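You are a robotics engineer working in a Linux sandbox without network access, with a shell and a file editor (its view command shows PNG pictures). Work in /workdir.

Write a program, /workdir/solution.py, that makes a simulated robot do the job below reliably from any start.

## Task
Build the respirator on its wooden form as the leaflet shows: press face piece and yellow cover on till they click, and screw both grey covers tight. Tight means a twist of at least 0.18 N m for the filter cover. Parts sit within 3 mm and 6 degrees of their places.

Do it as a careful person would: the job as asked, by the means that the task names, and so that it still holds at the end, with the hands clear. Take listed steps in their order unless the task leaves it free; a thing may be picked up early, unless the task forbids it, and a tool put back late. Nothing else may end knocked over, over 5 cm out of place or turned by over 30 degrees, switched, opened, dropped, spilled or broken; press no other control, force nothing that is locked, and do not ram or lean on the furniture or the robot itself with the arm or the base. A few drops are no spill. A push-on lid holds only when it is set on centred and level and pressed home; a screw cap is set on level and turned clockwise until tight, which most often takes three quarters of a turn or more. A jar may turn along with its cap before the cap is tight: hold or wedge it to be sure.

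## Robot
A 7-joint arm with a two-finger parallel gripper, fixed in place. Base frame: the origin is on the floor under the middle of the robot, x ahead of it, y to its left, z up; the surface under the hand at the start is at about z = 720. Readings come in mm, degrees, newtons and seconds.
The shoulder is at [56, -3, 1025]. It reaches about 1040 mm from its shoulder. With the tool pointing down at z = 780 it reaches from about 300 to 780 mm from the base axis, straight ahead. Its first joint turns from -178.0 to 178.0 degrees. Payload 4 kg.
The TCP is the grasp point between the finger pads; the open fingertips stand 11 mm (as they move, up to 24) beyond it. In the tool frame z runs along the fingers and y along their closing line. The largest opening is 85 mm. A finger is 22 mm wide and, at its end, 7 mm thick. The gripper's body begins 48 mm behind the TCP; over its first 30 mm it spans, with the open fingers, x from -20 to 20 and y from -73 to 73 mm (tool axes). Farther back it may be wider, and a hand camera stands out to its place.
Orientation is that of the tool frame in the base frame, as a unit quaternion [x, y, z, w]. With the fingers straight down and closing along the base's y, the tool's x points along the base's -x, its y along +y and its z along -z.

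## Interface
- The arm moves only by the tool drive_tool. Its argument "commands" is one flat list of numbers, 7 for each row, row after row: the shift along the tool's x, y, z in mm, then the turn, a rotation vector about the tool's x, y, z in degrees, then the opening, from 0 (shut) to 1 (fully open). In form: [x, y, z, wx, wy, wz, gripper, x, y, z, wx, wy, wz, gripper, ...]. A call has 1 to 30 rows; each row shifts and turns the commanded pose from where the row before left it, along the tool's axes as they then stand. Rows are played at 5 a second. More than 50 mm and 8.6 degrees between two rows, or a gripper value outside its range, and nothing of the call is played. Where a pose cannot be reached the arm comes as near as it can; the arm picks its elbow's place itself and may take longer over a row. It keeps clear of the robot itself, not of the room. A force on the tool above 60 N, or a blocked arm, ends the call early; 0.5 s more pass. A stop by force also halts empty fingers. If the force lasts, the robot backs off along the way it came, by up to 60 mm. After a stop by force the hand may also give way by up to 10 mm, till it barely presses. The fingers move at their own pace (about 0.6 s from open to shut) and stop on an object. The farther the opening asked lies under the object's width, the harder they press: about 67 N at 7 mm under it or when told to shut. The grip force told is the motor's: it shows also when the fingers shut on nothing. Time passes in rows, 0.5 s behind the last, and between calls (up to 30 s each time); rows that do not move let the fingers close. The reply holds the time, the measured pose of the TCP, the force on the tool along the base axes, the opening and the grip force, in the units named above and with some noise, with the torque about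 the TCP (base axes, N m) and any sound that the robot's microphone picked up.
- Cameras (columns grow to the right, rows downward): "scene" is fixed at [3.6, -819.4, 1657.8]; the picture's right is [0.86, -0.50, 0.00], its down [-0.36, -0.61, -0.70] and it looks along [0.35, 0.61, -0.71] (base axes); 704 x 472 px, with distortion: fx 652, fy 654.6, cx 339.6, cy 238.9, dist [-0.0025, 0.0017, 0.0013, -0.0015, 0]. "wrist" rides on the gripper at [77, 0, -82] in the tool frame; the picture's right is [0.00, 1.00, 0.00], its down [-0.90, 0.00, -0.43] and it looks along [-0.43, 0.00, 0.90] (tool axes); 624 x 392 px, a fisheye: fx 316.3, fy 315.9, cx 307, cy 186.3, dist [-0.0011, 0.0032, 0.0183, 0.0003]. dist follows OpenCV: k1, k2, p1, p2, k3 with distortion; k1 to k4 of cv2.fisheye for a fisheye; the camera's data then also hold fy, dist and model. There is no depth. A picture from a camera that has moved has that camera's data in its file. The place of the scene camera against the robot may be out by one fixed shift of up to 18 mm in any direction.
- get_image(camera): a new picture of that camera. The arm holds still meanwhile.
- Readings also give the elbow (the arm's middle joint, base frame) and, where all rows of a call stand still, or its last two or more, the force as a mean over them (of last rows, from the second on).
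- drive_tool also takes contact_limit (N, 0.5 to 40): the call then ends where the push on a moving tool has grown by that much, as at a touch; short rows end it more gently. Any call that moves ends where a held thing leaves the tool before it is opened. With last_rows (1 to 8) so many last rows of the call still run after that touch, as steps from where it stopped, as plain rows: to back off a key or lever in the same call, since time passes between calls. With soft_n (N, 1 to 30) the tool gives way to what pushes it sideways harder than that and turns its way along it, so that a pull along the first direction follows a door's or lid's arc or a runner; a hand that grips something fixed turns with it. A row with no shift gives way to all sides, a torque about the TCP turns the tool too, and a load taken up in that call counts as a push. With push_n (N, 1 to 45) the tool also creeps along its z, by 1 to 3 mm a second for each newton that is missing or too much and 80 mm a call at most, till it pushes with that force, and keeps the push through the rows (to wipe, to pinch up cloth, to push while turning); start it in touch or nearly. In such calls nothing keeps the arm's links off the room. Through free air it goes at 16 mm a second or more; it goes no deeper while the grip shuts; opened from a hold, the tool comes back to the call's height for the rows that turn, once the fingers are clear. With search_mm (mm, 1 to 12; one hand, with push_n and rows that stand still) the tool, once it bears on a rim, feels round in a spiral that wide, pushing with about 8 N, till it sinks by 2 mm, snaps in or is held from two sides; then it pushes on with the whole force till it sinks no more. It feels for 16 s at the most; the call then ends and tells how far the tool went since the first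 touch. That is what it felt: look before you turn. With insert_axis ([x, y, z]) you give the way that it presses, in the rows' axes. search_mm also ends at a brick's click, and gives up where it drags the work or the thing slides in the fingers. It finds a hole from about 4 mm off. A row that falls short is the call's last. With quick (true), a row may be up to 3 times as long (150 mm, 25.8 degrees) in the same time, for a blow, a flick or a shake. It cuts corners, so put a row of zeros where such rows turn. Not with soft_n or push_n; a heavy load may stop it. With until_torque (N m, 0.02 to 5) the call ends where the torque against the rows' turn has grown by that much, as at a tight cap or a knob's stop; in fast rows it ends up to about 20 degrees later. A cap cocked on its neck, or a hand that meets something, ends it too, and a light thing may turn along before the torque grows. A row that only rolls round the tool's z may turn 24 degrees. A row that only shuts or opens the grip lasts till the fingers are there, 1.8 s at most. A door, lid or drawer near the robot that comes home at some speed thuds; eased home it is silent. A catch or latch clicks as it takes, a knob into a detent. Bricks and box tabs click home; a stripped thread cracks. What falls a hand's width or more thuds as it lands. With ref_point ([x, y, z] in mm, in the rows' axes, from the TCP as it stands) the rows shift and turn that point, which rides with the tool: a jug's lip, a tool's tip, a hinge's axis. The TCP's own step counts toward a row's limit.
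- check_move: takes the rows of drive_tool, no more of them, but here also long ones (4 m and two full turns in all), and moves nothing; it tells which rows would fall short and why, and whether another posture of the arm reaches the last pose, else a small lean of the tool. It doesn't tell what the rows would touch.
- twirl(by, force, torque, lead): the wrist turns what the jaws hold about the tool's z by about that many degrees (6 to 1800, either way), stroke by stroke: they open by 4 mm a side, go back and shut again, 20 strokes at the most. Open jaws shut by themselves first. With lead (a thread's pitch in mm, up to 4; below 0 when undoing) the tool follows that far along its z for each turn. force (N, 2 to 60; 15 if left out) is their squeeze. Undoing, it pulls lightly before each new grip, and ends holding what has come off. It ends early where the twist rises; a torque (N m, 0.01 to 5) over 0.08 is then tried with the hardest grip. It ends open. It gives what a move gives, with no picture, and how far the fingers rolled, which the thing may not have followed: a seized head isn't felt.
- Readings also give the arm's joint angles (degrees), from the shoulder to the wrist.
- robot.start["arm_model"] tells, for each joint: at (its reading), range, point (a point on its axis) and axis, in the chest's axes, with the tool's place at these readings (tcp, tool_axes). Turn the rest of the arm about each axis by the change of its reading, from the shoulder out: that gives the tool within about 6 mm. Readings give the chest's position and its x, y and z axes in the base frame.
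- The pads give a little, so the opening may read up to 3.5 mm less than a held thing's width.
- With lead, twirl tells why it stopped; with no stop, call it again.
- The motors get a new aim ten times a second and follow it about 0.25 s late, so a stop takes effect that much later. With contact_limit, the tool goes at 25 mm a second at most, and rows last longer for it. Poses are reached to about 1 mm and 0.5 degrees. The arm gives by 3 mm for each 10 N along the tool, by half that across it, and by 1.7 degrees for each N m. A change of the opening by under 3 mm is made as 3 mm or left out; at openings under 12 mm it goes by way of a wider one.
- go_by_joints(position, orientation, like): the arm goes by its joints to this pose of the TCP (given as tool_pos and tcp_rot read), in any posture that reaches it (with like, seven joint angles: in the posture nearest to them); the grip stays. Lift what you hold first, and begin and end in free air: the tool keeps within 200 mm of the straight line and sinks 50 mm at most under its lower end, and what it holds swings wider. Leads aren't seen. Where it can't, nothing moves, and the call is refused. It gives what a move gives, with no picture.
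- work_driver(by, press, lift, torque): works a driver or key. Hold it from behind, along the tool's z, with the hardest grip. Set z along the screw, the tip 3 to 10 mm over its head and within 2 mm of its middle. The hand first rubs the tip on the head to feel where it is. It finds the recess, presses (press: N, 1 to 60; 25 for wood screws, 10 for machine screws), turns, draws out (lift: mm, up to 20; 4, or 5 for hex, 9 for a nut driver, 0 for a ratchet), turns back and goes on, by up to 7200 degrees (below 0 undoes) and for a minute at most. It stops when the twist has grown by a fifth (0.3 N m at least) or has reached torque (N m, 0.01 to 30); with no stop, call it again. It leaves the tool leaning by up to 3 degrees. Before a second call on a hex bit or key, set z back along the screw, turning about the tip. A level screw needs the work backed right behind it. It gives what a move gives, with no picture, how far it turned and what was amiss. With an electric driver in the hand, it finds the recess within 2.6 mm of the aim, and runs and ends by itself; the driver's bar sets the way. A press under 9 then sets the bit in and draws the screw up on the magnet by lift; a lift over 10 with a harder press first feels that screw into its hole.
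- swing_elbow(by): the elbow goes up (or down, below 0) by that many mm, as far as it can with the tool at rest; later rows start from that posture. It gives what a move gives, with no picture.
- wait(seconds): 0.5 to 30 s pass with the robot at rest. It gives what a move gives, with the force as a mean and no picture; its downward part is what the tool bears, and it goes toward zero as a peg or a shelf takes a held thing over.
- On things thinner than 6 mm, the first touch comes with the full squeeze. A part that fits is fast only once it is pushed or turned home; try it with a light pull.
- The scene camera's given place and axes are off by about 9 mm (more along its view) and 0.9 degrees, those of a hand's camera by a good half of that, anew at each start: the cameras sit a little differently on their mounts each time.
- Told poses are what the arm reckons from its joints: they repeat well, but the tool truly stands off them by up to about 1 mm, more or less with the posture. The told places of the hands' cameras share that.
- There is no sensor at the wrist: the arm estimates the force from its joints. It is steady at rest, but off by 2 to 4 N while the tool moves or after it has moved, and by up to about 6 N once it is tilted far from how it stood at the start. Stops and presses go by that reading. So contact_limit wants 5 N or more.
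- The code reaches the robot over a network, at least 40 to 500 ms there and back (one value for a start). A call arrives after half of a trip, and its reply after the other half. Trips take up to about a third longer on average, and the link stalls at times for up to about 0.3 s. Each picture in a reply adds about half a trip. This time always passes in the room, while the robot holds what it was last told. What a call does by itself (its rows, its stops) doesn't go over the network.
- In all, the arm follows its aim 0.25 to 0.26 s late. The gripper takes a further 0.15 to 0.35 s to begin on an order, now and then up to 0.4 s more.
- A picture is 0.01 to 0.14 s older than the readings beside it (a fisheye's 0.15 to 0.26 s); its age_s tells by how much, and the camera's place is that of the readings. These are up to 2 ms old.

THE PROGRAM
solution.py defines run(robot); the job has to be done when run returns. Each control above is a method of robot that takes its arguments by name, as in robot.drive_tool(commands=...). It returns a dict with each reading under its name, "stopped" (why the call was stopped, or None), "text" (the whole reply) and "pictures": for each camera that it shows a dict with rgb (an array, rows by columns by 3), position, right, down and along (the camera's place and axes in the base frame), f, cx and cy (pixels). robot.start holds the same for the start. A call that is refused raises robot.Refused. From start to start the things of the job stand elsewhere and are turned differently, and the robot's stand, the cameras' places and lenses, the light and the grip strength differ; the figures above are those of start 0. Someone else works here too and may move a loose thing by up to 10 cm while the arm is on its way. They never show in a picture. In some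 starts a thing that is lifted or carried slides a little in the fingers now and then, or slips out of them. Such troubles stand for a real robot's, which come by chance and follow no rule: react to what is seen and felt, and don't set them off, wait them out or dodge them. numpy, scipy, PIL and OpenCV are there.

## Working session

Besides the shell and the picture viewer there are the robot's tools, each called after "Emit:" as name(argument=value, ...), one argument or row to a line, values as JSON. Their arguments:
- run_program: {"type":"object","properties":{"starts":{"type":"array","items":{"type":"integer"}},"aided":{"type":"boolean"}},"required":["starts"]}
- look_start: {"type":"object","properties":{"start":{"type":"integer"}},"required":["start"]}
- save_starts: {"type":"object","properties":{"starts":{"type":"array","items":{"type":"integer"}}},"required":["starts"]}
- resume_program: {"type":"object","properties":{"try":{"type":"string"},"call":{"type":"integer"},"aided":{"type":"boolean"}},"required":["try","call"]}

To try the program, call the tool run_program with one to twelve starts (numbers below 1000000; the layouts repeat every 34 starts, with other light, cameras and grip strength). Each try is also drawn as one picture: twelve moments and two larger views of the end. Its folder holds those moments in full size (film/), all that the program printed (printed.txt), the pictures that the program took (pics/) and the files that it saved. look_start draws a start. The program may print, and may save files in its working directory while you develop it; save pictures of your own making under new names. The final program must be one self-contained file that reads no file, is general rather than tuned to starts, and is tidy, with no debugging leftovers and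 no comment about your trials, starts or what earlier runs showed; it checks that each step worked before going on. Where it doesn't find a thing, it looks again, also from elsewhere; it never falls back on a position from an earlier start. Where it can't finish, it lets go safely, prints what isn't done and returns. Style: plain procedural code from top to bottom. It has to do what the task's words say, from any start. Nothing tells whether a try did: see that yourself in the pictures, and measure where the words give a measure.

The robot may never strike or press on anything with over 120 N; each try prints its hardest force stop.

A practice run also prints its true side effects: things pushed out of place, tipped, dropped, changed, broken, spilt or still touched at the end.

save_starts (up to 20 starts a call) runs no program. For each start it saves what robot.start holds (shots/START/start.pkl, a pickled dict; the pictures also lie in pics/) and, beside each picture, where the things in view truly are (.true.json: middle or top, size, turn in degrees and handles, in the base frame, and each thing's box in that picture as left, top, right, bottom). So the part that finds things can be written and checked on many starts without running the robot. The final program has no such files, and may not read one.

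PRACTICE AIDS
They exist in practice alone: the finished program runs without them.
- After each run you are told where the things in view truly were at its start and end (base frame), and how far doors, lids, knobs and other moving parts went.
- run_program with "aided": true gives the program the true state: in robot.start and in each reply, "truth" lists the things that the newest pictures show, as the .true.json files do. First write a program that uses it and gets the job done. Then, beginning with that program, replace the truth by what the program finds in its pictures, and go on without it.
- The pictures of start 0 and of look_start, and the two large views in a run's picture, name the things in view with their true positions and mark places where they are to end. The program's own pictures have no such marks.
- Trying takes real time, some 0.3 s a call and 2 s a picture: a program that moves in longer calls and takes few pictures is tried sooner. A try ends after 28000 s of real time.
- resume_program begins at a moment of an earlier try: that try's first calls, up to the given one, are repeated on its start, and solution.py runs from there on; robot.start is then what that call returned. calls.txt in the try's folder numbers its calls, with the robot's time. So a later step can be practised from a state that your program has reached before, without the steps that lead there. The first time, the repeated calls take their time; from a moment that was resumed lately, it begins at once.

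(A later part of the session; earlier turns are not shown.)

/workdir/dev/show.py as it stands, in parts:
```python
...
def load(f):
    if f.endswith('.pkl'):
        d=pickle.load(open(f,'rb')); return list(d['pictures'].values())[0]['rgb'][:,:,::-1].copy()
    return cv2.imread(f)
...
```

```bash
cd /workdir; cat src/p5b_lie.py src/p6_take.py
```

```text
# ---------------------------------------------------------------- finding how a fallen part lies

@lru_cache(maxsize=None)
def solid_outline(kind, slant):
    """Points and tangents on the edges of a small part, seen from so many degrees off its axis toward its x."""
    tubes, middle = SOLIDS[kind][:2]
    eye = np.array([unit(slant)[1], 0, unit(slant)[0]])
    rings = sorted({(radius, height) for tube in tubes for radius in tube[:2] if radius for height in tube[2:]})
    edges = [[*(radius * unit(angle)), height, *unit(angle + 90), 0] for radius, height in rings
             for angle in np.linspace(0, 360, int(12 + 1.2 * radius), endpoint=False)]
    edges += [[0, side * outer, height, 0, 0, 1] for _, outer, low, high in tubes for side in (-1, 1)
              for height in np.arange(low + 1, high, 3 / eye[0].clip(0.01)) if eye[0] > 0.2]
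    points, tangents = np.hsplit(np.array(edges), 2)
    rays = points[:, None] + np.arange(0.5, 70, 0.5)[:, None] * eye
    radius, height = np.linalg.norm(rays[..., :2], axis=-1), rays[..., 2]
    grille = [(0, tubes[0][0], *tubes[-1][2:])] if "cover" in kind else []
    hidden = np.any([(radius > 1.01 * inner) & (radius < outer - 0.1) & (height > low + 0.1) & (height < high - 0.1)
                     for inner, outer, low, high in tubes + grille], axis=(0, 2))
    return points[~hidden] - middle * UP, tangents[~hidden]


def edge_field(view, colour, blur):
    """The direction, as a doubled angle, and the certainty of the edges in and around a colour."""
    def directions(image, faint):
        smooth = cv2.GaussianBlur(image, (0, 0), 0.7)
        slope = np.atleast_3d(cv2.Sobel(smooth, -1, 1, 0) + 1j * cv2.Sobel(smooth, -1, 0, 1)) / 8
        return (slope ** 2).sum(axis=2) / ((np.abs(slope) ** 2).sum(axis=2) + faint ** 2)

    mask = coloured(view, colour)
    field = directions(view["tone"], 0.02) * cv2.dilate(mask, np.ones((5, 5)))
    if colour != "grey":
        field = (field + directions(mask, 0.15)) / 2
    field *= open_part(view)
    return cv2.GaussianBlur(np.dstack([field.real, field.imag]).astype(np.float32), (0, 0), blur)


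def best_middle(views, fields, kind, middles, axis):
    """Of many middles, that at which a part with a given axis matches best: score, middle, axis."""
    centre, scores = middles.mean(axis=0), 0
    for view, field in zip(views, fields):
        eye = camera_pose(view)[0] - centre
        aside = np.cross(axis, eye) + 1e-6
        frame = np.array([np.cross(aside, axis), aside, axis])
        frame /= np.linalg.norm(frame, axis=1, keepdims=True)
        points, tangents = solid_outline(kind, 2 * round(bearing([axis @ eye, np.linalg.norm(aside)]) / 2))
        pixels = project(view, centre + np.array([points, points + tangents]) @ frame)
        along = (pixels[1] - pixels[0]) @ [1, 1j]
        wanted = -along ** 2 / (np.abs(along) * np.abs(along).max() + 1e-9)
        shifts = project(view, middles)
        found = sample(field, pixels[0] + (shifts - shifts[len(shifts) // 2])[:, None])
        agreement = found[..., 0] @ wanted.real + found[..., 1] @ wanted.imag
        scores = scores + agreement / np.sqrt(100 * np.abs(wanted).sum())
    return scores.max() / len(views), middles[scores.argmax()], axis


def how_it_lies(views, kind, guess):
    """The pose of a small part that may lie any way up near a place, and how well it matches."""
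    def lattice(halves, step):
        return np.stack(np.meshgrid(*[np.arange(-half, half + 0.01, step) for half in halves]), axis=-1).reshape(-1, 3)

    def sphere(count):
        heights = np.linspace(1, -1, count)
        axes = np.column_stack([*(np.sqrt(1 - heights ** 2) * unit(137.508 * np.arange(count))), heights])
        return axes[heights >= {"valve disc": -0.75, "filter": -0.05, "cup": 0.6}.get(kind, -1)]

    def ranked(fields, middles, axes):
        return sorted((best_middle(views, fields, kind, middles, axis) for axis in axes), key=lambda each: -each[0])

    _, height, colour, least = SOLIDS[kind]
    rough, sharp = ([edge_field(view, colour, blur) for view in views] for blur in (1.8, 0.8))
    fine, middle = sphere(1500), guess[:3] + height * UP
    tries = [ranked(sharp, near + lattice((3, 3, 3), 1), fine[np.abs(fine @ axis) > np.cos(np.radians(12))])[0]
             for _, near, axis in ranked(rough, middle + lattice((15, 15, 24), 3), sphere(200))[:10]]
    score, middle, axis = max(tries, key=lambda each: each[0])
    tilt = Rotation.align_vectors(axis, UP)[0].as_rotvec(degrees=True)
    return np.array([*(middle - height * axis), 0, *tilt[:2]]), score / least


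def on_the_table(place, margin):
    depth, aside, _ = by_leaflet(place[:3])
    within = np.linalg.norm(place[:2] - state["shoulder"][:2]) < 900 and (depth < 0 or aside > 0)
    return within and min(from_ends(place) - 25, state["table"][0] + by_form(place)[0]) > margin


def suspects(views, kind, place, half):
    """Rough poses of what looks like a part at any height, other than those known, the likeliest first."""
    known = [pose[:2] for pose in state["parts"][kind]]
    known += [socket_pose(socket)[:2] for built, socket in state["built"] if built == kind]
    found = [each for foot in range(-8, 80, 12) for each in spot(views, kind, place, half, TABLE + foot)]
    if kind == "grey cover":
        found += [each for foot in (0, 16) for each in spot(views, "grey lump", place, half, TABLE + foot)]
    poses = []
    for _, pose in sorted(found, key=lambda each: np.linalg.norm(each[1][:2] - place[:2]) / 2000 - each[0]):
        if on_the_table(pose, 20) and (pose[2] < TABLE + 35 or on_board(pose, 30)):
            if all(np.linalg.norm(pose[:2] - other) > 22 for other in known):
                known.append(pose[:2])
                poses.append(pose)
    return poses


def look_around(kind, pose):
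    """Three close pictures of a place, from three sides."""
    height = max(TABLE + (160 if kind == "face piece" else 125), pose[2] + 75)
    rise(height)
    headings = outward(pose) + np.array([-120, 0, 120]) * (1 if wrap(state["heading"] - outward(pose)) < 0 else -1)
    distance = 0.6 * (height + 70 - pose[2])
    return [look_from(pose[:2] - distance * unit(heading), height, heading) for heading in headings]


def how_face_lies(views, guess):
    """The pose of a face piece that may lie askew near a place, found by its cups, and how well it matches."""
    found = [each for foot in range(-8, 60, 8) for each in spot(views, "face piece", guess, 130, TABLE + foot)]
    score, guess = max(found, key=lambda each: each[0], default=(0, guess))
    cups, matches = zip(*[how_it_lies(views, "cup", np.array([*beside(guess, 0, left), guess[2] + 8]))
                          for left in (CUP_APART, -CUP_APART)])
    ups = np.array([pose_axes(cup)[:, 2] for cup in cups])
    left, right = np.array(cups)[:, :3] + SOLIDS["cup"][1] * ups
    if score < 0.5 or abs(np.linalg.norm(left - right) - 2 * CUP_APART) > 5:
        return guess, 0
    axes = Rotation.align_vectors([left - right, ups.sum(axis=0)], np.eye(3)[1:])[0].as_matrix()
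    pose = as_pose((left + right) / 2 - SOLIDS["cup"][1] * axes[:, 2], axes)
    return fit(views, "face piece", pose, np.diag([3, 3, 3, 3, 4, 4]), reach=3)[0], min(matches)


def examine(kind, guess):
    """The pose of the part at a suspect place, or None if there is none, and the pictures taken."""
    views = look_around(kind, guess)
    pose, match = how_face_lies(views, guess) if kind == "face piece" else how_it_lies(views, kind, guess)
    known = any(np.linalg.norm(pose[:3] - home_pose(*step)[:3]) < 4 for step in state["built"] if step[0] == kind)
    known |= any(np.linalg.norm(pose[:2] - other[:2]) < 10 for other in state["parts"][kind])
    return (pose if match > 1 and on_the_table(pose, 10) and not known else None), views


def locate(kind, place):
    """Search for a part that has got away, first near a place, then all over the table."""
    tried = []
    for sweep in range(-1, 3):
        if sweep < 0:
            rise(TABLE + 280)
            headings = outward(place) + np.array([-90, 0, 90])
            wide = [look_from(place[:2] - 60 * unit(heading), TABLE + 280, heading) for heading in headings]
        else:
            wide = survey(sweep)
        note_room(wide)
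        found = suspects(wide, kind, place, 260 if sweep < 0 else 800)
        for guess in [pose for pose in found if all(np.linalg.norm(pose[:2] - other) > 15 for other in tried)][:4]:
            pose, views = examine(kind, guess)
            if pose is not None:
                return pose, views
            tried.append(guess[:2])
    raise Unfinished(f"a {kind} is missing")


# ---------------------------------------------------------------- taking parts

def hand_balls(opening):
    """Balls that cover the hand: x, y, z in the tool frame, and radius."""
    tip, inner = tip_length(opening), opening / 2
    balls = [(0, 0, z, 46) for z in (-125, -165, -205, -250, -300)]
    balls += [(80, 0, -97, 26), (-45, 0, -110, 28), (0, 0, -76, 26)]
    for side in (-1, 1):
        balls += [(x, side * (inner + 3.5), tip - depth, 4.5) for x in (-7, 0, 7) for depth in (4, 13)]
        balls += [(0, side * (inner + 8), tip - 30, 13), (0, side * (inner + 13), tip - 52, 19),
                  (0, side * (inner / 2 + 32), -68, 21), (62, side * 24, -162, 27)]
    return np.array(balls)


def clearance(place, axes, opening, columns):
    """The least gap between the hand and the leaflet, a wall or some upright columns (x, y, top, radius)."""
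    balls = hand_balls(opening)
    points = place + balls[:, :3] @ axes.T
    depth, aside, height = by_leaflet(points)
    off_face = np.maximum(-depth * np.cos(np.radians(LEAFLET_LEAN)), height - LEAFLET_TALL)
    flat = np.linalg.norm(points[:, None, :2] - columns[:, :2], axis=-1) - columns[:, 3]
    above = points[:, 2:] - columns[:, 2]
    gaps = (np.hypot(flat.clip(0), above.clip(0)) + np.maximum(flat, above).clip(None, 0)).min(axis=1)
    return (np.min([gaps, np.hypot(off_face.clip(0), aside.clip(0)), from_ends(points)], axis=0) - balls[:, 3]).min()


def on_board(place, margin=0.0):
    return np.abs(by_form(np.array(place))).max() < BOARD_HALF + margin


def known_columns():
    """Columns for the board, the form with what is built on it, and the loose parts."""
    form = state["form"]
    shape = FACE_COLUMNS if state["built"] else FORM_COLUMNS
    shape = shape + [(ahead, left, BOARD_THICK, 15) for ahead in range(-72, 73, 18) for left in range(-72, 73, 18)]
    columns = [(*beside(form, ahead, left), TABLE + top, radius) for ahead, left, top, radius in shape]
    standing = [(kind, pose) for kind, poses in state["parts"].items() if kind in SOLIDS for pose in poses]
    standing += [(kind, home_pose(kind, socket)) for kind, socket in state["built"][1:]]
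    columns += [(*pose[:2], pose[2] + top, outer) for kind, pose in standing for _, outer, _, top in SOLIDS[kind][0]]
    return columns


def obstacles(views, kind, pose):
    """The known columns, and more for all else that some pictures show on the table around a part."""
    columns = known_columns()
    if views:
        middle = pose[:3] + 10 * pose_axes(pose)[:, 2]
        grid = plan_grid(middle, 100, 4, TABLE + 10)
        plans, _ = colour_plans(views, ["bright", "ribbed"], grid)
        own = (90 if kind == "face piece" else RINGS[kind][0][2] + 11) + 0.6 * (middle[2] - TABLE - 10)
        taken = (plans["bright"] + plans["ribbed"] > 0.5) & (np.linalg.norm(grid[..., :2] - middle[:2], axis=-1) > own)
        columns += [(x, y, TABLE + 36, 2) for x, y, _ in grid[taken] if not on_board([x, y], 8)]
    return np.array(columns)


def grip_place(kind, pose, heading, lean):
    """Where the TCP stands to hold an upright part."""
    _, tips, _, width, _ = GRIPS[kind]
    lowest = tips if kind == "face piece" else 4.5
    tips = max(tips, lowest + 11 * abs(np.sin(np.radians(lean))))
    return pose[:3] + tips * UP - tip_length(width) * tool_axes(heading, lean)[:, 2]


def plan_grip(kind, pose, columns):
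    """The heading and lean at which the hand reaches an upright part with the most room around it."""
    turns = [180] if kind == "face piece" else range(-150, 151, 10)
    best = (-np.inf, None, None)
    for turn in turns:
        heading = turn + (pose[3] if kind == "face piece" else outward(pose))
        for lean in (0, -6, 6, -12, 12, -18, 18, -24, -30, -36):
            place, axes = grip_place(kind, pose, heading, lean), tool_axes(heading, lean)
            cost = 0.025 * abs(wrap(heading - outward(pose))) + 5 * (lean != 0) + 0.15 * abs(lean)
            if 14 - cost > best[0] and reachable(place, axes) and reachable(place - 70 * axes[:, 2], axes):
                gap = min(clearance(place - back * axes[:, 2], axes, GRIPS[kind][0], columns) for back in (0, 25))
                best = max(best, (min(gap, 14) + 3 * min(gap - 4, 0) - cost, heading, lean))
    if best[1] is None:
        raise Unfinished(f"the {kind} is out of reach")
    return best[1:]


def travel(place, heading, lean, **options):
    """Go to a pose; near the leaflet or a wall, first draw back to where the hand is free to turn."""
    if abs(wrap(heading - state["heading"])) > 15 or np.linalg.norm(place - state["aim"]) > 40:
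        for point, attitude in ((state["aim"], ()), (place, (heading, lean))):
            if np.linalg.norm(in_the_open(point) - point) > 3:
                check_free(move(in_the_open(point), *attitude, **options))
    return check_free(move(place, heading, lean, rest=1, **options))


def check_free(reply):
    if reply["stopped"]:
        raise Setback(reply["stopped"].split(";")[0].split(": ")[-1])
    return reply


def back_off(distance):
    move(state["aim"] - distance * state["aim_axes"][:, 2], step=20)


def approach(kind, pose):
    """Come over a part until two pictures in a row show it at the same place; give that pose."""
    views, opening = [], GRIPS[kind][0]
    for _ in range(8):
        heading, lean = plan_grip(kind, pose, obstacles(views, kind, pose))
        place, down = grip_place(kind, pose, heading, lean), tool_axes(heading, lean)[:, 2]
        if np.linalg.norm(place[:2] - state["aim"][:2]) > 40:
            if state["aim"][2] < TABLE + 125:
                rise(TABLE + 125)
            above = np.array([*(place - 70 * down)[:2], max(TABLE + 125, place[2] + 70)])
            travel(above, heading, lean, opening=opening)
        travel(place - 70 * down, heading, lean, opening=opening)
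        if views:
            move(place - 30 * down, rest=1)
        views, earlier = [look()], views
        found = [each for each in find_parts(views, kind, pose, 150) if not on_board(each)
                 and all(np.linalg.norm(each[:2] - other[:2]) > 10 for other in state["parts"][kind])]
        if not found:
            raise Setback(f"the {kind} is not where it was seen")
        pose, before = min(found, key=lambda each: np.linalg.norm(each[:2] - pose[:2])), pose
        if np.linalg.norm(pose[:2] - before[:2]) < 3 and abs(wrap(pose[3] - before[3])) < 3:
            if earlier:
                return pose
        elif np.linalg.norm(pose[:2] - before[:2]) > 12 or earlier:
            views = []
            back_off(40)
    raise Setback(f"the {kind} does not come to rest")


def grip(kind, pose, place, heading, shut, width, give=2.5):
    """Go down around a part, shut the fingers and note how it is held."""
    state.update(came=state["opening"], width=width, give=give)
    move(place - 28 * tool_axes(heading, state["lean"])[:, 2], heading)
    move(place, step=4, contact_limit=9)
    if np.linalg.norm(state["at"] - place) > 3:
        raise Setback(f"the fingers met something on the way down to the {kind}")
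    move(opening=shut, rest=4)
    hold(kind, pose)
    if not holding():
        raise Setback(f"the fingers did not shut on the {kind}")
    state["width"] = state["reply"]["grip_width"]


def hold(kind, pose):
    state["held"] = (kind, (pose[:3] - state["at"]) @ state["axes"], state["axes"].T @ pose_axes(pose))


def holding():
    width = state["reply"]["grip_width"]
    return "held" in state and width > 1 and abs(width - state["width"]) < state["give"]


def held_pose():
    _, place, axes = state["held"]
    return as_pose(state["at"] + state["axes"] @ place, state["axes"] @ axes)


def upright_lean():
    """The lean of the hand at which the held part stands upright."""
    axes = state["held"][2]
    lean = bearing([-axes[2, 2], -axes[0, 2]])
    return lean if abs(lean) > 1.5 else 0.0


def check_hold(view):
    """See how the part sits in the fingers now; give how far it has moved in them."""
    kind, before = state["held"][0], held_pose()
    x, y, z = state["axes"].T
    tilt = np.array([0, 0, 0, 0, *y[:2]])
    freedom = [[*(4 * x), 0, 0, 0], [*(0.8 * y), 0, 0, 0]]
    if kind == "valve disc":
        before[3] = bearing(x)
        pose, quality = fit([view], "squeezed valve", before, freedom, reach=14)
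    else:
        freedom += [[*(3 * z), 0, 0, 0], 4 * tilt] + (kind == "face piece") * [[0, 0, 0, 1.5, 0, 0]]
        pose, quality = fit([view], kind, before, freedom, reach=5)
        if quality < 0.62:
            tries = [fit([view], kind, before + angle * tilt, freedom, reach=28) for angle in range(-16, 17, 4)]
            pose, quality = max(tries + [(pose, quality)], key=lambda each: each[1])
    if quality < 0.35:
        return np.inf
    pose[:3] -= state["axes"] @ GLARE[kind]
    hold(kind, pose)
    return max(np.linalg.norm(pose[:3] - before[:3]), np.linalg.norm(pose[4:] - before[4:]))


def carry(foot, turn=None, step=30.0, **options):
    """Bring the foot of the held part to a place, upright."""
    kind, place, _ = state["held"]
    heading, lean = state["heading"], upright_lean()
    if turn is not None:
        heading = turn + (wrap(heading - held_pose()[3]) if kind == "face piece" else 180)
    target = np.array(foot, float) - tool_axes(heading, lean) @ place
    reply = (move if turn is None else travel)(target, heading, lean, step=step, **options)
    if not holding():
        raise Setback(f"the {kind} slipped out of the fingers")
    return reply


def release(opening):
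    """Open the fingers and draw them off the part."""
    state.pop("held")
    move(opening=opening, rest=3)
    back_off(35)


def free_spot(lean):
    """A bare spot on the table, and a heading at which the hand has room there at a given lean."""
    room, columns = state["room"], np.array(known_columns())
    plain = state["held"][0] != "face piece" and abs(lean) <= 20 and abs(lean - upright_lean()) < 20
    needed = 62 if plain else 100
    cost = np.linalg.norm(room[:, :2] - state["at"][:2], axis=1) + 30 * (needed - room[:, 2]).clip(0)
    place, best = np.array([*room[cost.argmin(), :2], TABLE + 25]), (-np.inf, None)
    for turn in range(-120, 121, 20):
        axes = tool_axes(outward(place) + turn, lean)
        if reachable(place, axes) and reachable(place + 110 * UP, axes):
            gap = min(clearance(place + lift * UP, axes, 76, columns) for lift in (0, 110))
            best = max(best, (min(gap, 25) - 0.05 * abs(turn), outward(place) + turn))
    return place[:2], outward(place) if best[1] is None else best[1]


def set_down(lean):
    """Put the held part on a free spot, with the hand at a given lean; give its pose there."""
    kind, foot, axes = state["held"]
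    hang = max(np.linalg.norm(foot), 45)
    for _ in range(3):
        place, heading = free_spot(lean)
        steep = max(abs(lean), abs(state["lean"])) > 25
        across = any(on_board(point, 70) for point in np.linspace(state["at"][:2], place, 30))
        height = TABLE + hang + (100 if across or steep else 35)
        check_free(rise(max(height, state["aim"][2]), step=15))
        if steep and reachable(state["aim"], tool_axes(state["heading"])):
            travel(in_the_open(state["aim"]), state["heading"], 0)
        middle = tool_axes(heading, lean) @ (foot + 10 * axes[:, 2])
        travel(np.array([*(place - middle[:2]), height]), heading, 0 if steep else lean, step=30)
        check_free(move(lean=lean, rest=1))
        check_free(rise(TABLE + 50 - middle[2], step=20))
        rise(TABLE - middle[2], step=3, contact_limit=6)
        if not holding():
            raise Setback(f"the {kind} slipped out of the fingers")
        pose = held_pose()
        if np.linalg.norm(pose[4:]) > 8 or pose[2] < TABLE + 9:
            break
        state["room"][np.linalg.norm(state["room"][:, :2] - place, axis=1) < 80, 2] = 0
    release(state["came"])
    return np.array([*pose[:2], TABLE, pose[3], 0, 0])


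def take(kind, pose):
    """Pick a part up with the hand upright; one that needs a leaning hand is first brought nearer."""
    for _ in range(4):
        pose = approach(kind, pose)
        heading = pose[3] + 180 if kind == "face piece" else state["heading"]
        grip(kind, pose, grip_place(kind, pose, heading, state["lean"]), heading, *GRIPS[kind][2:4])
        if abs(state["lean"]) < 1:
            return
        pose = set_down(upright_lean())
    raise Setback(f"the {kind} could not be taken with the hand upright")


# ---------------------------------------------------------------- setting a fallen part up again

def holds(kind, pose):
    """The ways to grip a part that lies anyhow.

    Each has a name, the point gripped, how far the fingertips may go beyond that point, the
    opening to come with, the opening to shut to and the width held.
    """
    axis = pose_axes(pose)[:, 2]
    opening, _, shut, width, _ = GRIPS[kind]
    if kind == "face piece":
        cups = pose[:3] + np.array([[0, CUP_APART, 55], [0, -CUP_APART, 55]]) @ pose_axes(pose).T
        return [("along", cups[cups[:, 2].argmax()], (6, 3), 68, 0, 48)]
    if kind != "valve disc":
        return [("across", pose[:3] + 12 * axis, (6, 3, 0, -3), opening, shut, width)]
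    if axis[2] > 0.64:
        return [("along", pose[:3] + 14 * axis, (6, 3), opening, shut, width)]
    rim = pose[:3] + axis + 9.5 * (UP - axis[2] * axis) / np.linalg.norm([*axis[:2], 1e-6])
    edge = ("across", pose[:3] + axis, (6, 3), 34, 0, 20)
    return [edge, ("pinch", rim, (3,), 18, 0, 2.4)] if axis[2] > -0.8 else [edge]


def plan_turning(kind, axis, heading, lean):
    """The lean at which to put down a part taken at a given one, and how far that leaves it from upright."""
    tilts = [bearing([top[2], top[:2] @ unit(heading)]) for top in ([axis, -axis] if kind == "filter" else [axis])]
    rests = (0, -118, 118) if kind == "valve disc" else (0, -90, 90, -180, 180)
    return min((10 * (rest != 0) + 8 * (abs(rest) > 90) + 0.3 * abs(tilt - rest - (end - lean)), end)
               for tilt in tilts for rest in rests for end in [np.clip(lean + tilt - rest, -55, 40)])


def plan_righting(kind, pose, columns, tried):
    """A grip on a part that lies anyhow, from which leaning the hand stands it up, or that gets it into the open.

    Gives the place of the TCP, heading and lean to take it, the lean to put it down, the
    opening to come with, the opening to shut to and the width held. Grips that were tried count less.
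    """
    axis, best = pose_axes(pose)[:, 2], (-np.inf, None)
    for (way, point, depths, *sizes), turn, lean in product(holds(kind, pose), range(0, 360, 10), range(-55, 41, 5)):
        heading, reach = bearing(axis) + turn, tip_length(sizes[2])
        axes, wound = tool_axes(heading, lean), abs(wrap(heading - outward(point)))
        if way == "pinch":
            cost, end = 20 + 60 * abs(unit(turn)[0]) + 0.2 * abs(lean), 0
        else:
            cost, end = plan_turning(kind, axis, heading, lean)
            tilt = bearing([axis[2], axis[:2] @ unit(heading)])
            cost += 60 * abs(axes[:, 1] @ axis) + (way == "along") * abs(lean + tilt)
        cost += 0.02 * wound + 20 * (wound > 160) + 0.04 * max(abs(lean), abs(end))
        for beyond in depths if 6 - cost > best[0] else ():
            place = point + (beyond - reach) * axes[:, 2]
            lowest = point[2] + beyond * axes[2, 2] - 11 * abs(axes[2, 0])
            if lowest > TABLE + 1.5 and reachable(place, axes) and reachable(place + 110 * UP, axes):
                gap = min(clearance(place - back * axes[:, 2], axes, sizes[0], columns) for back in (0, 25, 60))
                again = sum(np.linalg.norm(place - old) < 6 and abs(wrap(heading - was)) < 15 for old, was in tried)
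                score = min(gap, 6) + 3 * min(gap - 1, 0) - cost - 0.8 * (depths[0] - beyond) - 12 * again
                if score > best[0]:
                    best = (score, (place, heading, lean, end, *sizes))
    if best[1] is None:
        raise Unfinished(f"the {kind} is out of reach")
    return best[1]


def set_up(kind, pose, views, tried):
    """Take a part as it lies, turn it toward upright and put it on a free spot."""
    place, heading, lean, end, opening, shut, width = plan_righting(kind, pose, obstacles(views, kind, pose), tried)
    tried.append((place, heading))
    hover = place - 60 * tool_axes(heading, lean)[:, 2]
    above = np.array([*hover[:2], max(hover[2], TABLE + 150)])
    rise(above[2])
    travel(in_the_open(above), heading, np.clip(lean, -25, 0), opening=opening)
    check_free(move(above, lean=lean))
    check_free(move(hover, step=20, rest=1))
    grip(kind, pose, place, heading, shut, width, give=10 if kind == "face piece" else 3)
    set_down(end)


def straighten():
    """Rise clear of the work and set the hand upright."""
    place = np.array([*state["aim"][:2], max(state["aim"][2], TABLE + 150)])
    move(place)
    while not reachable(place, tool_axes(state["heading"])) and np.linalg.norm(place[:2] - state["shoulder"][:2]) > 500:
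        place[:2] += 10 * unit(outward(place))
    move(in_the_open(place), lean=0)


def let_go(kind):
    """Leave the hand empty and clear: what it still holds is put on the table."""
    if holding():
        try:
            set_down(np.clip(upright_lean(), -55, 40))
        except Setback as trouble:
            print(f"While putting the {kind} down: {trouble}.")
    if state.pop("held", None) or state["opening"] < GRIPS[kind][4]:
        move(opening=max(GRIPS[kind][4], state["reply"]["grip_width"] + 8), rest=3)
    place = state["at"].copy()
    back_off(35)
    straighten()
    move(opening=85)
    return place


def recover(kind):
    """Find a part that has gone astray and get it to stand on the bare table; give its pose there."""
    tried = []
    for _ in range(10):
        pose, views = locate(kind, let_go(kind))
        stands = np.linalg.norm(pose[4:]) < 9 and abs(pose[2] - TABLE) < 4
        if stands and not on_board(pose, 80 if kind == "face piece" else 36):
            return np.array([*pose[:2], TABLE, pose[3], 0, 0])
        try:
            set_up(kind, pose, views, tried)
        except Setback as trouble:
            print(f"While setting the {kind} up: {trouble}.")
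    raise Unfinished(f"a fallen {kind} could not be set up again")
```

```bash
cd /workdir; cat src/p7_build.py; cat dev/build.sh dev/log.py dev/drop.py dev/res.py dev/res2.py dev/t14.py
```

```text
# ---------------------------------------------------------------- building

def socket_pose(socket):
    """The pose of a cup or of the outlet; without a socket, that of the face piece's place on the form."""
    if socket is None:
        return np.array([*beside(state["form"], 1.8, 0), TABLE + LEVELS["face piece"][2], *state["form"][3:]])
    return state["sockets"][socket].copy()


def home_pose(kind, socket):
    pose = socket_pose(socket)
    pose[2] = TABLE + LEVELS[kind][2]
    return pose


def note_sockets(face, sockets):
    for socket in sockets:
        place = beside(face, *SOCKETS[socket][1:])
        state["sockets"][socket] = np.array([*place, TABLE + LEVELS["face piece"][2], face[3], 0, 0])


def go_home():
    """Rise over the form and take the plain posture."""
    place = np.array([*beside(state["form"], -40, 0), TABLE + 200])
    if state["aim"][2] < TABLE + 160:
        rise(TABLE + 160)
    travel(place, outward(place), 0)
    unwind(place)


def bring_over(kind, socket):
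    """Carry the held part low over the table, then up and over its place."""
    target, pose, turn = socket_pose(socket), held_pose(), state["form"][3]
    high = TABLE + (62 if kind == "face piece" else 102)
    away = pose[:2] - state["form"][:2]
    gate = 175 if kind == "face piece" else 150
    if np.linalg.norm(away) > gate + 20:
        carry([*pose[:2], TABLE + 45], step=15)
        carry([*(state["form"][:2] + gate * unit(bearing(away))), TABLE + 45], turn)
    carry([*held_pose()[:2], high], step=15)
    carry([*target[:2], high], turn)


def lower(kind, socket):
    """Let the held part down on its place; if it stays on a rim, lift it and try a little to the side."""
    target, (clear, set_on, _) = socket_pose(socket), LEVELS[kind]
    if carry([*target[:2], TABLE + clear], step=5, contact_limit=7)["stopped"] and held_pose()[2] > TABLE + clear + 2:
        return False
    for distance, direction in PROBES:
        place = beside(target, *(distance * unit(direction)))
        if distance:
            carry([*held_pose()[:2], TABLE + clear], step=5)
            carry([*place, TABLE + clear], rest=1)
        carry([*place, TABLE + set_on - 4], step=2, contact_limit=7)
        if held_pose()[2] < TABLE + set_on + (0.9 if kind == "valve disc" else 1.5):
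            return True
    return False


def press():
    """Press down, harder each time, until it clicks; then take the load off."""
    for force in (22, 33, 45):
        if not heard("snap", "click"):
            move(rest=10, push_n=force)
    for _ in range(8):
        if not heard("snap", "click") and state["reply"]["ft_force"][2] < 52:
            move(state["aim"] - UP, rest=2)
    move(rest=12, push_n=2)
    return heard("snap", "click")


def press_face():
    """Press the face piece home again, with the shut fingers between its cups."""
    face = state["face"]
    heading = min((face[3] - 90, face[3] + 90), key=lambda heading: abs(wrap(heading - outward(face))))
    rise(max(state["aim"][2], TABLE + 150))
    travel(np.array([*face[:2], TABLE + 150]), heading, 0, opening=0)
    rise(TABLE + 125)
    rise(TABLE + 65, step=4, contact_limit=9)
    if state["at"][2] - tip_length(0) > TABLE + 66:
        raise Setback("the fingers met something on the way down to the face piece")
    state["heard"].clear()
    press()
    state["popped"] = False
    rise(TABLE + 150, step=15)
    move(opening=85)


def twirl(by, **options):
    """Turn the cover between the fingers; give how far they rolled."""
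    reply = note(state["robot"].twirl(by=by, force=25, lead=3 * np.sign(by).item(), **options))
    adopt_pose()
    state["opening"] = reply["grip_width"]
    return abs(reply["fingers rolled"])


def feel_cover():
    """Shut the fingers, and tell whether a grey cover is between them."""
    return abs(move(opening=0, rest=4)["grip_width"] - GRIPS["grey cover"][3]) < 2.5


def screw(socket):
    """Turn a cover that stands on its cup until it is tight, and feel that it holds the twist."""
    state.pop("held")
    move(opening=GRIPS["grey cover"][4], rest=3)
    pose = socket_pose(socket)
    pose[2] = TABLE + LEVELS["grey cover"][1]
    move(grip_place("grey cover", pose, 0, 0), lean=0, step=5, contact_limit=9)
    rolled = twist = 0
    while twist < 0.36 and rolled < 1800:
        rolled += max(twirl(900, torque=0.3), 100)
        if not feel_cover():
            raise Setback("the grey cover has come off its cup")
        slack = state["reply"]["ft_torque"][2]
        for _ in range(12):
            twist = move(heading=state["heading"] - 0.6, rest=2)["ft_torque"][2] - slack
            if twist >= 0.36:
                break
        move(opening=GRIPS["grey cover"][4], rest=3)
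    back_off(35)
    return twist >= 0.36 and not heard("crack")


def unscrew(socket, foot):
    """Take a cover, with its foot at about a given height, off its cup again."""
    pose = home_pose("grey cover", socket)
    pose[2] = np.clip(foot, pose[2], pose[2] + 12)
    place = grip_place("grey cover", pose, 0, 0)
    travel(place + 40 * UP, state["heading"], 0, opening=GRIPS["grey cover"][0])
    move(place, step=4, contact_limit=9)
    if feel_cover():
        twirl(-1100)
    if feel_cover():
        state["width"] = state["reply"]["grip_width"]
        hold("grey cover", np.array([*(state["at"] + pose[:3] - place), 0, 0, 0]))


def inspect(kind, socket):
    """The pose of a part at its place, from two pictures, and whether it is home there."""
    target, turn, views = home_pose(kind, socket), state["form"][3], []
    if kind == "face piece":
        height, stands, freedom = 135, [(-25, CUP_APART), (-25, -CUP_APART)], np.diag([3, 3, 2, 2, 2, 2])
    else:
        height, stands, freedom = 122, [(0, 0), (-55, 0)], np.diag([3, 3, 2, 0, 4, 4])[[0, 1, 2, 4, 5]]
    rise(TABLE + height)
    for ahead, left in stands:
        move([*beside(target, ahead, left), TABLE + height], turn + 180, 0, 85, rest=1)
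        views.append(look())
    pose, quality = fit(views, "seated valve" if kind == "valve disc" else kind, target, freedom, reach=10)
    offset = pose - target
    near = np.linalg.norm(offset[:2]) < 2.5 and abs(offset[2] - 0.8) < 2.6 and np.linalg.norm(offset[3:]) < 5
    return pose, quality > 0.4 and near


def put_on(kind, socket, wary):
    """Put the held part on its place, make it fast and check that it is home."""
    bring_over(kind, socket)
    view = look()
    if check_hold(view) > (2 if kind == "valve disc" else 4) and wary:
        raise Setback(f"the {kind} has moved in the fingers")
    if kind == "valve disc":
        face, quality = fit([view], "face piece", state["face"], on_table(True), reach=5)
        if quality > 0.5:
            note_sockets(face, [socket])
    state["heard"].clear()
    if not lower(kind, socket):
        raise Setback(f"the {kind} did not sink into its place")
    if kind in ("face piece", "yellow cover") and not press():
        raise Setback(f"the {kind} did not click")
    fast = True
    if kind == "grey cover":
        fast = screw(socket)
    else:
        release(GRIPS[kind][4])
    pose, home = inspect(kind, socket)
    if not (home and fast):
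        if kind == "grey cover":
            unscrew(socket, pose[2])
        raise Setback(f"the {kind} is not home")
    if kind == "face piece":
        state["face"] = np.array([*pose[:2], TABLE + LEVELS[kind][2], pose[3], 0, 0])
        note_sockets(state["face"], range(3))


def build(kind, socket):
    """Do one step of the leaflet, beginning it anew when something goes wrong."""
    loose = state["parts"][kind]
    loose.sort(key=lambda pose: -np.linalg.norm(pose[:2] - state["form"][:2]))
    needed = [part for part, _ in STEPS[len(state["built"]):]].count(kind)
    pose = loose.pop() if loose else None
    for attempt in range(7):
        try:
            pose = recover(kind) if pose is None else pose
            go_home()
            take(kind, pose)
            put_on(kind, socket, wary=attempt < 3)
            state["built"].append((kind, socket))
            return
        except Setback as trouble:
            print(f"Beginning again with the {kind}: {trouble}.")
            pose = loose.pop() if len(loose) >= needed and "held" not in state else None
    raise Unfinished(f"the {kind} could not be put on")


def run(robot):
    state.clear()
    state.update(robot=robot, opening=85.0, heard=[], popped=False, mount=np.zeros(6))
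    state.update(leaflet=None, sockets={}, parts={}, built=[])
    note(robot.start)
    measure_arm(robot.start)
    adopt_pose()
    try:
        note_table(calibrate(find_form(robot.start)))
        take_stock()
        for kind, socket in STEPS:
            build(kind, socket)
            if state["popped"]:
                press_face()
        go_home()
        print("The respirator is built.")
    except (Unfinished, Setback, robot.Refused) as trouble:
        left = [kind for kind, _ in STEPS[len(state["built"]):]]
        print(f"Stopped: {trouble}. Not put on: {', '.join(left) or 'nothing'}.")
        if state["parts"] and left:
            with suppress(robot.Refused):
                let_go(left[0])


#!/bin/bash
cd /workdir; cat src/p0*.py src/p1*.py src/p2*.py src/p3*.py src/p4*.py src/p5_*.py src/p5b*.py src/p6*.py src/p7*.py "$@" > solution.py


# ======== dev logging
import pickle, traceback
np.set_printoptions(precision=1,suppress=True,linewidth=220)
_NAMES={"valve disc":"valve disc","filter":"pleated filter","grey cover":"filter cover","yellow cover":"outlet cover","face piece":"respirator face piece"}
_dev={'n':0,'truth':[],'log':open('log.txt','w'),'views':[]}
def _p(*a):
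    print('%6.1f'%state['reply']['time_s'],*a,file=_dev['log'],flush=True)
def _fmt(x):
    if isinstance(x,dict): return '{}'
    if isinstance(x,np.ndarray) and x.size<=6: return ' '.join(str(x).split())
    if isinstance(x,(float,np.floating)): return '%.2f'%x
    if isinstance(x,(list,tuple)): return '['+','.join(_fmt(y) for y in x[:7])+']'
    if isinstance(x,np.ndarray) and x.size>6: return 'arr'
    return str(x)
def _wrap(name):
    f=globals()[name]
    def g(*a,**k):
        try: r=f(*a,**k)
        except Exception as e:
            _p(name,_fmt(a),'RAISES',repr(e)); raise
        if name=='fit': _p('   fit',a[1],'view',[v.get('n') for v in a[0]],'d',np.round(r[0]-a[2],1),'q %.2f'%r[1]) if len(a[0])<4 and not _dev.get('quiet') else None
        else: _p(name,_fmt(a),'->',_fmt(r))
        return r
    globals()[name]=g
for _n in 'calibrate find_leaflet plan_grip approach grip check_hold set_down lower press screw twirl unscrew inspect fit build how_it_lies suspects plan_righting recover free_spot'.split():
    if _n in globals(): _wrap(_n)
_grip=grip
def grip(*a,**k):
    try: return _grip(*a,**k)
    finally: _p('   width',a[0],state['reply']['grip_width'],state['reply']['finger_force'])
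_survey=take_stock
def take_stock(*a):
    _dev['quiet']=True
    try: return _survey(*a)
    finally: _dev['quiet']=False; _p('parts',str({k:len(v) for k,v in state['parts'].items()}),state['table'])
_fp=find_parts
def find_parts(views,kind,*a):
    q=_dev.get('quiet'); _dev['quiet']=True
    try: r=_fp(views,kind,*a)
    finally: _dev['quiet']=q
    if not q: _p('   found',kind,[v['n'] for v in views],*[p[[0,1,3]] for p in r],'truth',[t['centre'][:2] for t in _dev['truth'] if t['name']==_NAMES[kind] and np.linalg.norm(np.array(t['centre'][:2])-a[0][:2])<150])
    return r
_note=note
def note(reply):
    r=_note(reply)
    if reply.get('stopped') or reply.get('heard') or abs(reply['ft_force'][2])>12 or abs(reply['ft_torque'][2])>0.36: _p('   reply',state['at'],'F',reply['ft_force'],'Tz',reply['ft_torque'][2],'w',reply['grip_width'],'|',(reply.get('stopped') or '').split(';')[0][8:],'|',reply.get('heard'),[l for l in reply['text'].splitlines() if l.startswith(('fingers','search','went','since'))])
    if 'force on the tool changed' in (reply.get('stopped') or '') and 'held' in state: _p('   touch',state['held'][0],'%.1f'%(held_pose()[2]-TABLE-LEVELS[state['held'][0]][1]))
    return r
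def look(camera='wrist'):
    r=listen(state['robot'].get_image(camera=camera)); v=make_view(r['pictures'][camera]); v['n']=_dev['n']; _dev['n']+=1
    _dev['truth']=r.get('truth',[])
    pickle.dump(dict(pic=r['pictures'][camera],hand=v['hand'],truth=_dev['truth'],st={k:state.get(k) for k in('mount','form','face','leaflet','held','sockets','parts','built','links','shoulder','table')}),open('v%03d.pkl'%v['n'],'wb'))
    if 'held' in state and _dev['truth']:
        hp=held_pose(); T=[t for t in _dev['truth'] if t['name']==_NAMES[state['held'][0]]]
        if T:
            t=min(T,key=lambda t:np.linalg.norm(np.array(t['centre'])-hp[:3])); _p('   held truth',t['centre'],t['tilt'],t['foot_top_z'],'believed',hp)
    return v
_insp=inspect
def inspect(kind,socket):
    r=_insp(kind,socket); T=[t for t in _dev['truth'] if t['name']==_NAMES[kind]]
    if T:
        t=min(T,key=lambda t:np.linalg.norm(np.array(t['centre'])-r[0][:3])); _p('   placed truth',t['centre'],t['tilt'],t['foot_top_z'])
    return r
_exam=examine
def examine(kind,guess):
    _dev['quiet']=True
    try: pose,views=_exam(kind,guess)
    finally: _dev['quiet']=False
    T=[t for n in views for t in pickle.load(open('v%03d.pkl'%n['n'],'rb'))['truth'] if t['name']==_NAMES[kind] and np.linalg.norm(np.array(t['centre'][:2])-guess[:2])<45]
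    t=min(T,key=lambda t:np.linalg.norm(np.array(t['centre'][:2])-guess[:2])) if T else None
    pickle.dump(dict(kind=kind,n=views[0]['n'],guess=guess,t=t,pose=pose),open('e%03d.pkl'%views[0]['n'],'wb'))
    half={'valve disc':9,'face piece':31}.get(kind,11)
    _p('EXAMINE',kind,views[0]['n'],'guess',guess[:3],'got',None if pose is None else (pose[:3]+half*pose_axes(pose)[:,2],'tilt %.0f'%np.linalg.norm(pose[4:])),'truth',t and (t['centre'],t['tilt']))
    return pose,views
_run=run
def run(robot):
    try: _run(robot)
    except Exception: traceback.print_exc()
    print('mount',state['mount'],'form',state['form'][[0,1,3]],)

_bring=bring_over
_rng=np.random.default_rng()
_dropped=set()
def bring_over(kind,socket):
    if (kind,socket) in _dropped or kind not in DROP_KINDS: return _bring(kind,socket)
    _dropped.add((kind,socket))
    target,pose,turn=socket_pose(socket),held_pose(),state['form'][3]
    away=pose[:2]-state['form'][:2]
    gate=state['form'][:2]+min(175 if kind=='face piece' else 150,np.linalg.norm(away))*unit(bearing(away))
    carry([*pose[:2],TABLE+45],step=15)
    carry([*gate,TABLE+45],turn)
    carry([*gate,TABLE+(62 if kind=='face piece' else 102)],step=15)
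    f=_rng.uniform(0.0,1.0)
    way=target[:2]-gate; n=max(1,int(round(f*np.linalg.norm(way)/25)))
    d=state['aim_axes'].T@np.array([*(way/np.linalg.norm(way)*25),0])
    rows=[[*d,0,0,0,state['opening']/85]]*(n-1)+[[*d,0,0,0,(GRIPS[kind][3]+12)/85]]*2
    note(state['robot'].drive_tool(commands=[float(x) for r in rows for x in r])); adopt_pose()
    _p('DROPPED',kind,'f %.1f'%f)
    raise Setback('dropped on purpose')
DROP_KINDS=['valve disc']

import glob
def run(robot):
    state.clear()
    state.update(robot=robot, heard=[],opening=85)
    note(robot.start)
    src,n,kind=open('/workdir/dev/res.txt').read().strip().split(',')
    state.update({k:v for k,v in pickle.load(open('/workdir/runs/%s/v%03d.pkl'%(src,int(n)),'rb'))['st'].items() if v is not None})
    state.pop('held',None)
    adopt_pose()
    try: print(recover(kind))
    except Exception: traceback.print_exc()

def run(robot):
    state.clear()
    state.update(robot=robot, heard=[],opening=85,popped=False)
    note(robot.start)
    state.update({k:v for k,v in pickle.load(open('/workdir/runs/036_start38/v071.pkl','rb'))['st'].items() if v is not None})
    state.pop('held',None)
    def T(): look(); return [(t['centre'],t['foot_top_z'],t['tilt']) for t in _dev['truth'] if 'face' in t['name']]
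    print(T())
    adopt_pose()
    press_face(); print(state['heard'])
    go_home()
    print(T())
import sys,glob,pickle,os,time
os.environ['OMP_NUM_THREADS']='1'; os.environ['OPENBLAS_NUM_THREADS']='1'
import numpy as np
from multiprocessing import Pool
src=''.join(open(f).read() for f in sorted(glob.glob('/workdir/src/p*.py'),key=lambda f:f.replace('p5_','p5a')))
for a,b in zip(sys.argv[2::2],sys.argv[3::2]): assert a in src,a; src=src.replace(a,b)
G={}; exec(src,G); state=G['state']; G['cv2'].setNumThreads(1)
KIND=sys.argv[1]
N={"valve disc":"valve disc","filter":"pleated filter","grey cover":"filter cover","yellow cover":"outlet cover","face piece":"respirator face piece"}
def job(f):
    e=pickle.load(open(f,'rb')); views=[]; T=[]
    for n in range(e['n'],e['n']+3):
        d=pickle.load(open(os.path.dirname(f)+'/v%03d.pkl'%n,'rb'))
        state.clear(); state.update(d['st']); state['at'],state['axes'],w=d['hand']; state['reply']={'grip_width':w}
        views.append(G['make_view'](d['pic'])); T+=[t for t in d['truth'] if t['name']==N[KIND]]
    t0=time.time(); pose,m=G['how_it_lies'](views,KIND,e['guess']); mid=pose[:3]+G['SOLIDS'][KIND][1]*G['pose_axes'](pose)[:,2]
    t=min(T,key=lambda t:np.linalg.norm(np.array(t['centre'][:2])-e['guess'][:2])) if T else None
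    off=np.linalg.norm(np.array(t['centre'][:2])-e['guess'][:2]) if t else 999
    err=min([np.linalg.norm(np.array(t['centre'])-mid) for t in T]+[999])
    return (f[14:],m,off,err,t and t['tilt'],np.linalg.norm(pose[4:]),mid[2],time.time()-t0)
fs=[f for f in sorted(glob.glob('/workdir/runs/0[2-9]*/e*.pkl')) if pickle.load(open(f,'rb'))['kind']==KIND]
with Pool(2) as p: R=p.map(job,fs)
pickle.dump(R,open('/workdir/dev/t14.pkl','wb'))
good=[r for r in R if r[3]<6]; bad=[r for r in R if r[3]>=6]
print('time %.1f'%np.mean([r[7] for r in R]),len(good),len(bad))
print('GOOD',' '.join('%.2f(t%d%s)'%(r[1],r[4],'' if abs(r[4]-r[5])<12 else '!%d'%r[5]) for r in sorted(good,key=lambda r:r[1])))
print('MISSED',' '.join('%.2f(off%d,t%d)'%(r[1],r[2],r[4]) for r in sorted(bad,key=lambda r:-r[1]) if r[2]<45))
print('FALSE',' '.join('%.2f(t%d,z%d)'%(r[1],r[5],r[6]) for r in sorted(bad,key=lambda r:-r[1])[:14] if r[2]>=45))
```

```bash
cd /workdir; ps aux | grep -E "t14|python" | head; cat /tmp/bash_jobs.1000/de7f2daeb667/stderr | tail; ls -la /tmp/bash_jobs.1000/de7f2daeb667/
```

```text
agent     7041  0.0  0.0   4320  2648 ?        S    09:17   0:00 grep -E t14|python

real	3m24.739s
user	6m24.405s
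sys	0m3.704s
total 24
drwx------ 2 agent agent 4096 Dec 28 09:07 .
drwx------ 5 agent agent 4096 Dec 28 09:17 ..
-rw-r--r-- 1 agent agent    5 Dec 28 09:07 pid
-rw-r--r-- 1 agent agent   44 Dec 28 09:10 stderr
-rw-r--r-- 1 agent agent  674 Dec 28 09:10 stdout
-rw-r--r-- 1 agent agent  312 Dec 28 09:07 waiter
```

```bash
cd /workdir; kill -- -$(cat /tmp/bash_jobs.1000/de7f2daeb667/pid); cat dev/edit.py; cat dev/t10.py; python3 - <<'E'
import pickle
R=pickle.load(open('/workdir/dev/t14.pkl','rb'))
for r in sorted(R,key=lambda r:-r[1]):
    if r[1]<1.3: print(r[0],'m %.2f off %.0f err %.0f'%r[1:4],r[4],'tilt %.0f z %.0f'%r[5:7])
E
```

```text
def edit(p,*pairs):
    p='/workdir/'+p; s=open(p).read()
    for a,b in pairs:
        assert s.count(a)==1,(p,a,s.count(a))
        s=s.replace(a,b)
    open(p,'w').write(s)
def swap(p,start,end,new):
    p='/workdir/'+p; s=open(p).read(); a=s.index(start); b=s.index(end,a+1) if end else len(s)
    open(p,'w').write(s[:a]+new+s[b:])
exec(open('/workdir/dev/ov.py').read())
ims=[]
for n in map(int,sys.argv[2].split(',')):
    v=V(sys.argv[1],n); print(n,v['hand'][0],[(t['name'],t['centre'],t['tilt']) for t in v['truth'] if 'filter cover' in t['name']])
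    im=(np.clip(v['rgb'],0,1)**0.7*255).astype(np.uint8)[:,:,::-1].copy(); im=cv2.resize(im,(468,294),interpolation=cv2.INTER_AREA); cv2.putText(im,str(n),(4,16),0,0.6,(0,0,255),2); ims.append(im)
while len(ims)%3: ims.append(0*ims[0])
cv2.imwrite('dev/t.png',np.vstack([np.hstack(ims[i:i+3]) for i in range(0,len(ims),3)]))
027_start16/e144.pkl m 1.27 off 18 err 1 90 tilt 90 z 750
024_start17/e109.pkl m 1.15 off 281 err 292 180 tilt 99 z 723
024_start17/e121.pkl m 1.12 off 999 err 999 None tilt 101 z 771
036_start35/e213.pkl m 1.12 off 20 err 2 90 tilt 89 z 750
036_start35/e138.pkl m 1.12 off 221 err 204 90 tilt 88 z 735
036_start35/e113.pkl m 1.07 off 231 err 243 0 tilt 111 z 769
036_start35/e188.pkl m 1.05 off 24 err 3 0 tilt 8 z 733
036_start35/e169.pkl m 1.05 off 134 err 123 0 tilt 69 z 727
026_start12/e083.pkl m 1.04 off 22 err 2 90 tilt 90 z 751
036_start35/e126.pkl m 1.03 off 176 err 193 0 tilt 69 z 728
036_start35/e191.pkl m 1.01 off 133 err 121 0 tilt 69 z 727
036_start35/e147.pkl m 0.99 off 21 err 3 90 tilt 89 z 751
026_start12/e077.pkl m 0.99 off 22 err 3 90 tilt 88 z 750
036_start35/e088.pkl m 0.97 off 21 err 3 90 tilt 89 z 748
036_start35/e144.pkl m 0.96 off 194 err 205 0 tilt 86 z 730
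024_start17/e133.pkl m 0.94 off 999 err 999 None tilt 66 z 742
036_start35/e210.pkl m 0.93 off 132 err 151 0 tilt 65 z 728
036_start35/e150.pkl m 0.91 off 120 err 139 90 tilt 68 z 721
036_start35/e166.pkl m 0.91 off 22 err 10 90 tilt 89 z 741
036_start35/e197.pkl m 0.91 off 28 err 16 90 tilt 99 z 737
036_start35/e107.pkl m 0.91 off 25 err 17 90 tilt 102 z 734
036_start35/e072.pkl m 0.90 off 23 err 3 0 tilt 158 z 733
024_start17/e149.pkl m 0.90 off 999 err 999 None tilt 79 z 728
036_start35/e175.pkl m 0.89 off 28 err 15 90 tilt 99 z 738
024_start17/e127.pkl m 0.87 off 999 err 999 None tilt 71 z 740
036_start35/e207.pkl m 0.87 off 25 err 7 0 tilt 16 z 727
036_start35/e132.pkl m 0.82 off 24 err 3 0 tilt 13 z 733
024_start17/e103.pkl m 0.81 off 29 err 20 0 tilt 72 z 745
036_start35/e178.pkl m 0.79 off 22 err 39 0 tilt 57 z 759
020_start12/e150.pkl m 0.76 off 35 err 20 0 tilt 72 z 745
024_start17/e100.pkl m 0.72 off 311 err 314 0 tilt 83 z 744
024_start17/e136.pkl m 0.71 off 999 err 999 None tilt 72 z 721
036_start35/e097.pkl m 0.67 off 712 err 735 90 tilt 136 z 786
027_start16/e141.pkl m 0.66 off 48 err 44 0 tilt 101 z 742
036_start35/e153.pkl m 0.66 off 247 err 232 0 tilt 76 z 721
024_start17/e146.pkl m 0.60 off 999 err 999 None tilt 50 z 756
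024_start17/e165.pkl m 0.59 off 999 err 999 None tilt 47 z 773
026_start12/e080.pkl m 0.58 off 159 err 140 90 tilt 100 z 711
036_start35/e078.pkl m 0.58 off 273 err 275 90 tilt 100 z 775
036_start35/e069.pkl m 0.54 off 171 err 150 90 tilt 103 z 736
024_start17/e130.pkl m 0.53 off 999 err 999 None tilt 124 z 764
036_start35/e116.pkl m 0.52 off 189 err 175 90 tilt 97 z 759
036_start35/e091.pkl m 0.51 off 271 err 293 90 tilt 75 z 736
036_start35/e094.pkl m 0.50 off 221 err 222 90 tilt 54 z 766
027_start16/e132.pkl m 0.48 off 213 err 219 0 tilt 121 z 765
024_start17/e106.pkl m 0.46 off 160 err 172 180 tilt 13 z 777
036_start35/e075.pkl m 0.43 off 250 err 272 90 tilt 100 z 759
036_start35/e135.pkl m 0.40 off 56 err 42 90 tilt 106 z 767
024_start17/e152.pkl m 0.30 off 999 err 999 None tilt 61 z 753
036_start35/e110.pkl m 0.12 off 677 err 702 90 tilt 113 z 720
024_start17/e155.pkl m 0.12 off 999 err 999 None tilt 68 z 771
```

```bash
cd /workdir; python3 dev/t10.py 036_start35 88,89,90,138,139,140,113,114,115,169,170,171 | cut -c1-200
```

```text
88 [630.  210.5 844.1] [('filter cover', [629.0, 17.0, 732.0], 0), ('filter cover', [660.0, 162.0, 750.0], 90)]
89 [697.3 194.8 844.5] [('filter cover', [629.0, 17.0, 732.0], 0), ('filter cover', [660.0, 162.0, 750.0], 90)]
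90 [650.1 144.7 845.2] [('filter cover', [629.0, 17.0, 732.0], 0), ('filter cover', [660.0, 162.0, 750.0], 90)]
138 [756.1  86.7 844.7] [('filter cover', [629.0, 17.0, 732.0], 0), ('filter cover', [660.0, 162.0, 750.0], 90)]
139 [762.3  55.5 845. ] [('filter cover', [629.0, 17.0, 732.0], 0), ('filter cover', [660.0, 162.0, 750.0], 90)]
140 [760.7  24.2 844.7] [('filter cover', [629.0, 17.0, 732.0], 0), ('filter cover', [660.0, 162.0, 750.0], 90)]
113 [ 690.9 -146.6  843.9] [('filter cover', [629.0, 17.0, 732.0], 0), ('filter cover', [660.0, 162.0, 750.0], 90)]
114 [ 723.8 -113.5  843.8] [('filter cover', [629.0, 17.0, 732.0], 0), ('filter cover', [660.0, 162.0, 750.0], 90)]
115 [ 723.1 -114.8  843.6] [('filter cover', [629.0, 17.0, 732.0], 0), ('filter cover', [660.0, 162.0, 750.0], 90)]
169 [678.1 -75.2 844.7] [('filter cover', [629.0, 17.0, 732.0], 0), ('filter cover', [660.0, 162.0, 750.0], 90)]
170 [ 718.7 -107.6  844.6] [('filter cover', [629.0, 17.0, 732.0], 0), ('filter cover', [660.0, 162.0, 750.0], 90)]
171 [ 670.  -126.5  845.1] [('filter cover', [629.0, 17.0, 732.0], 0), ('filter cover', [660.0, 162.0, 750.0], 90)]
```

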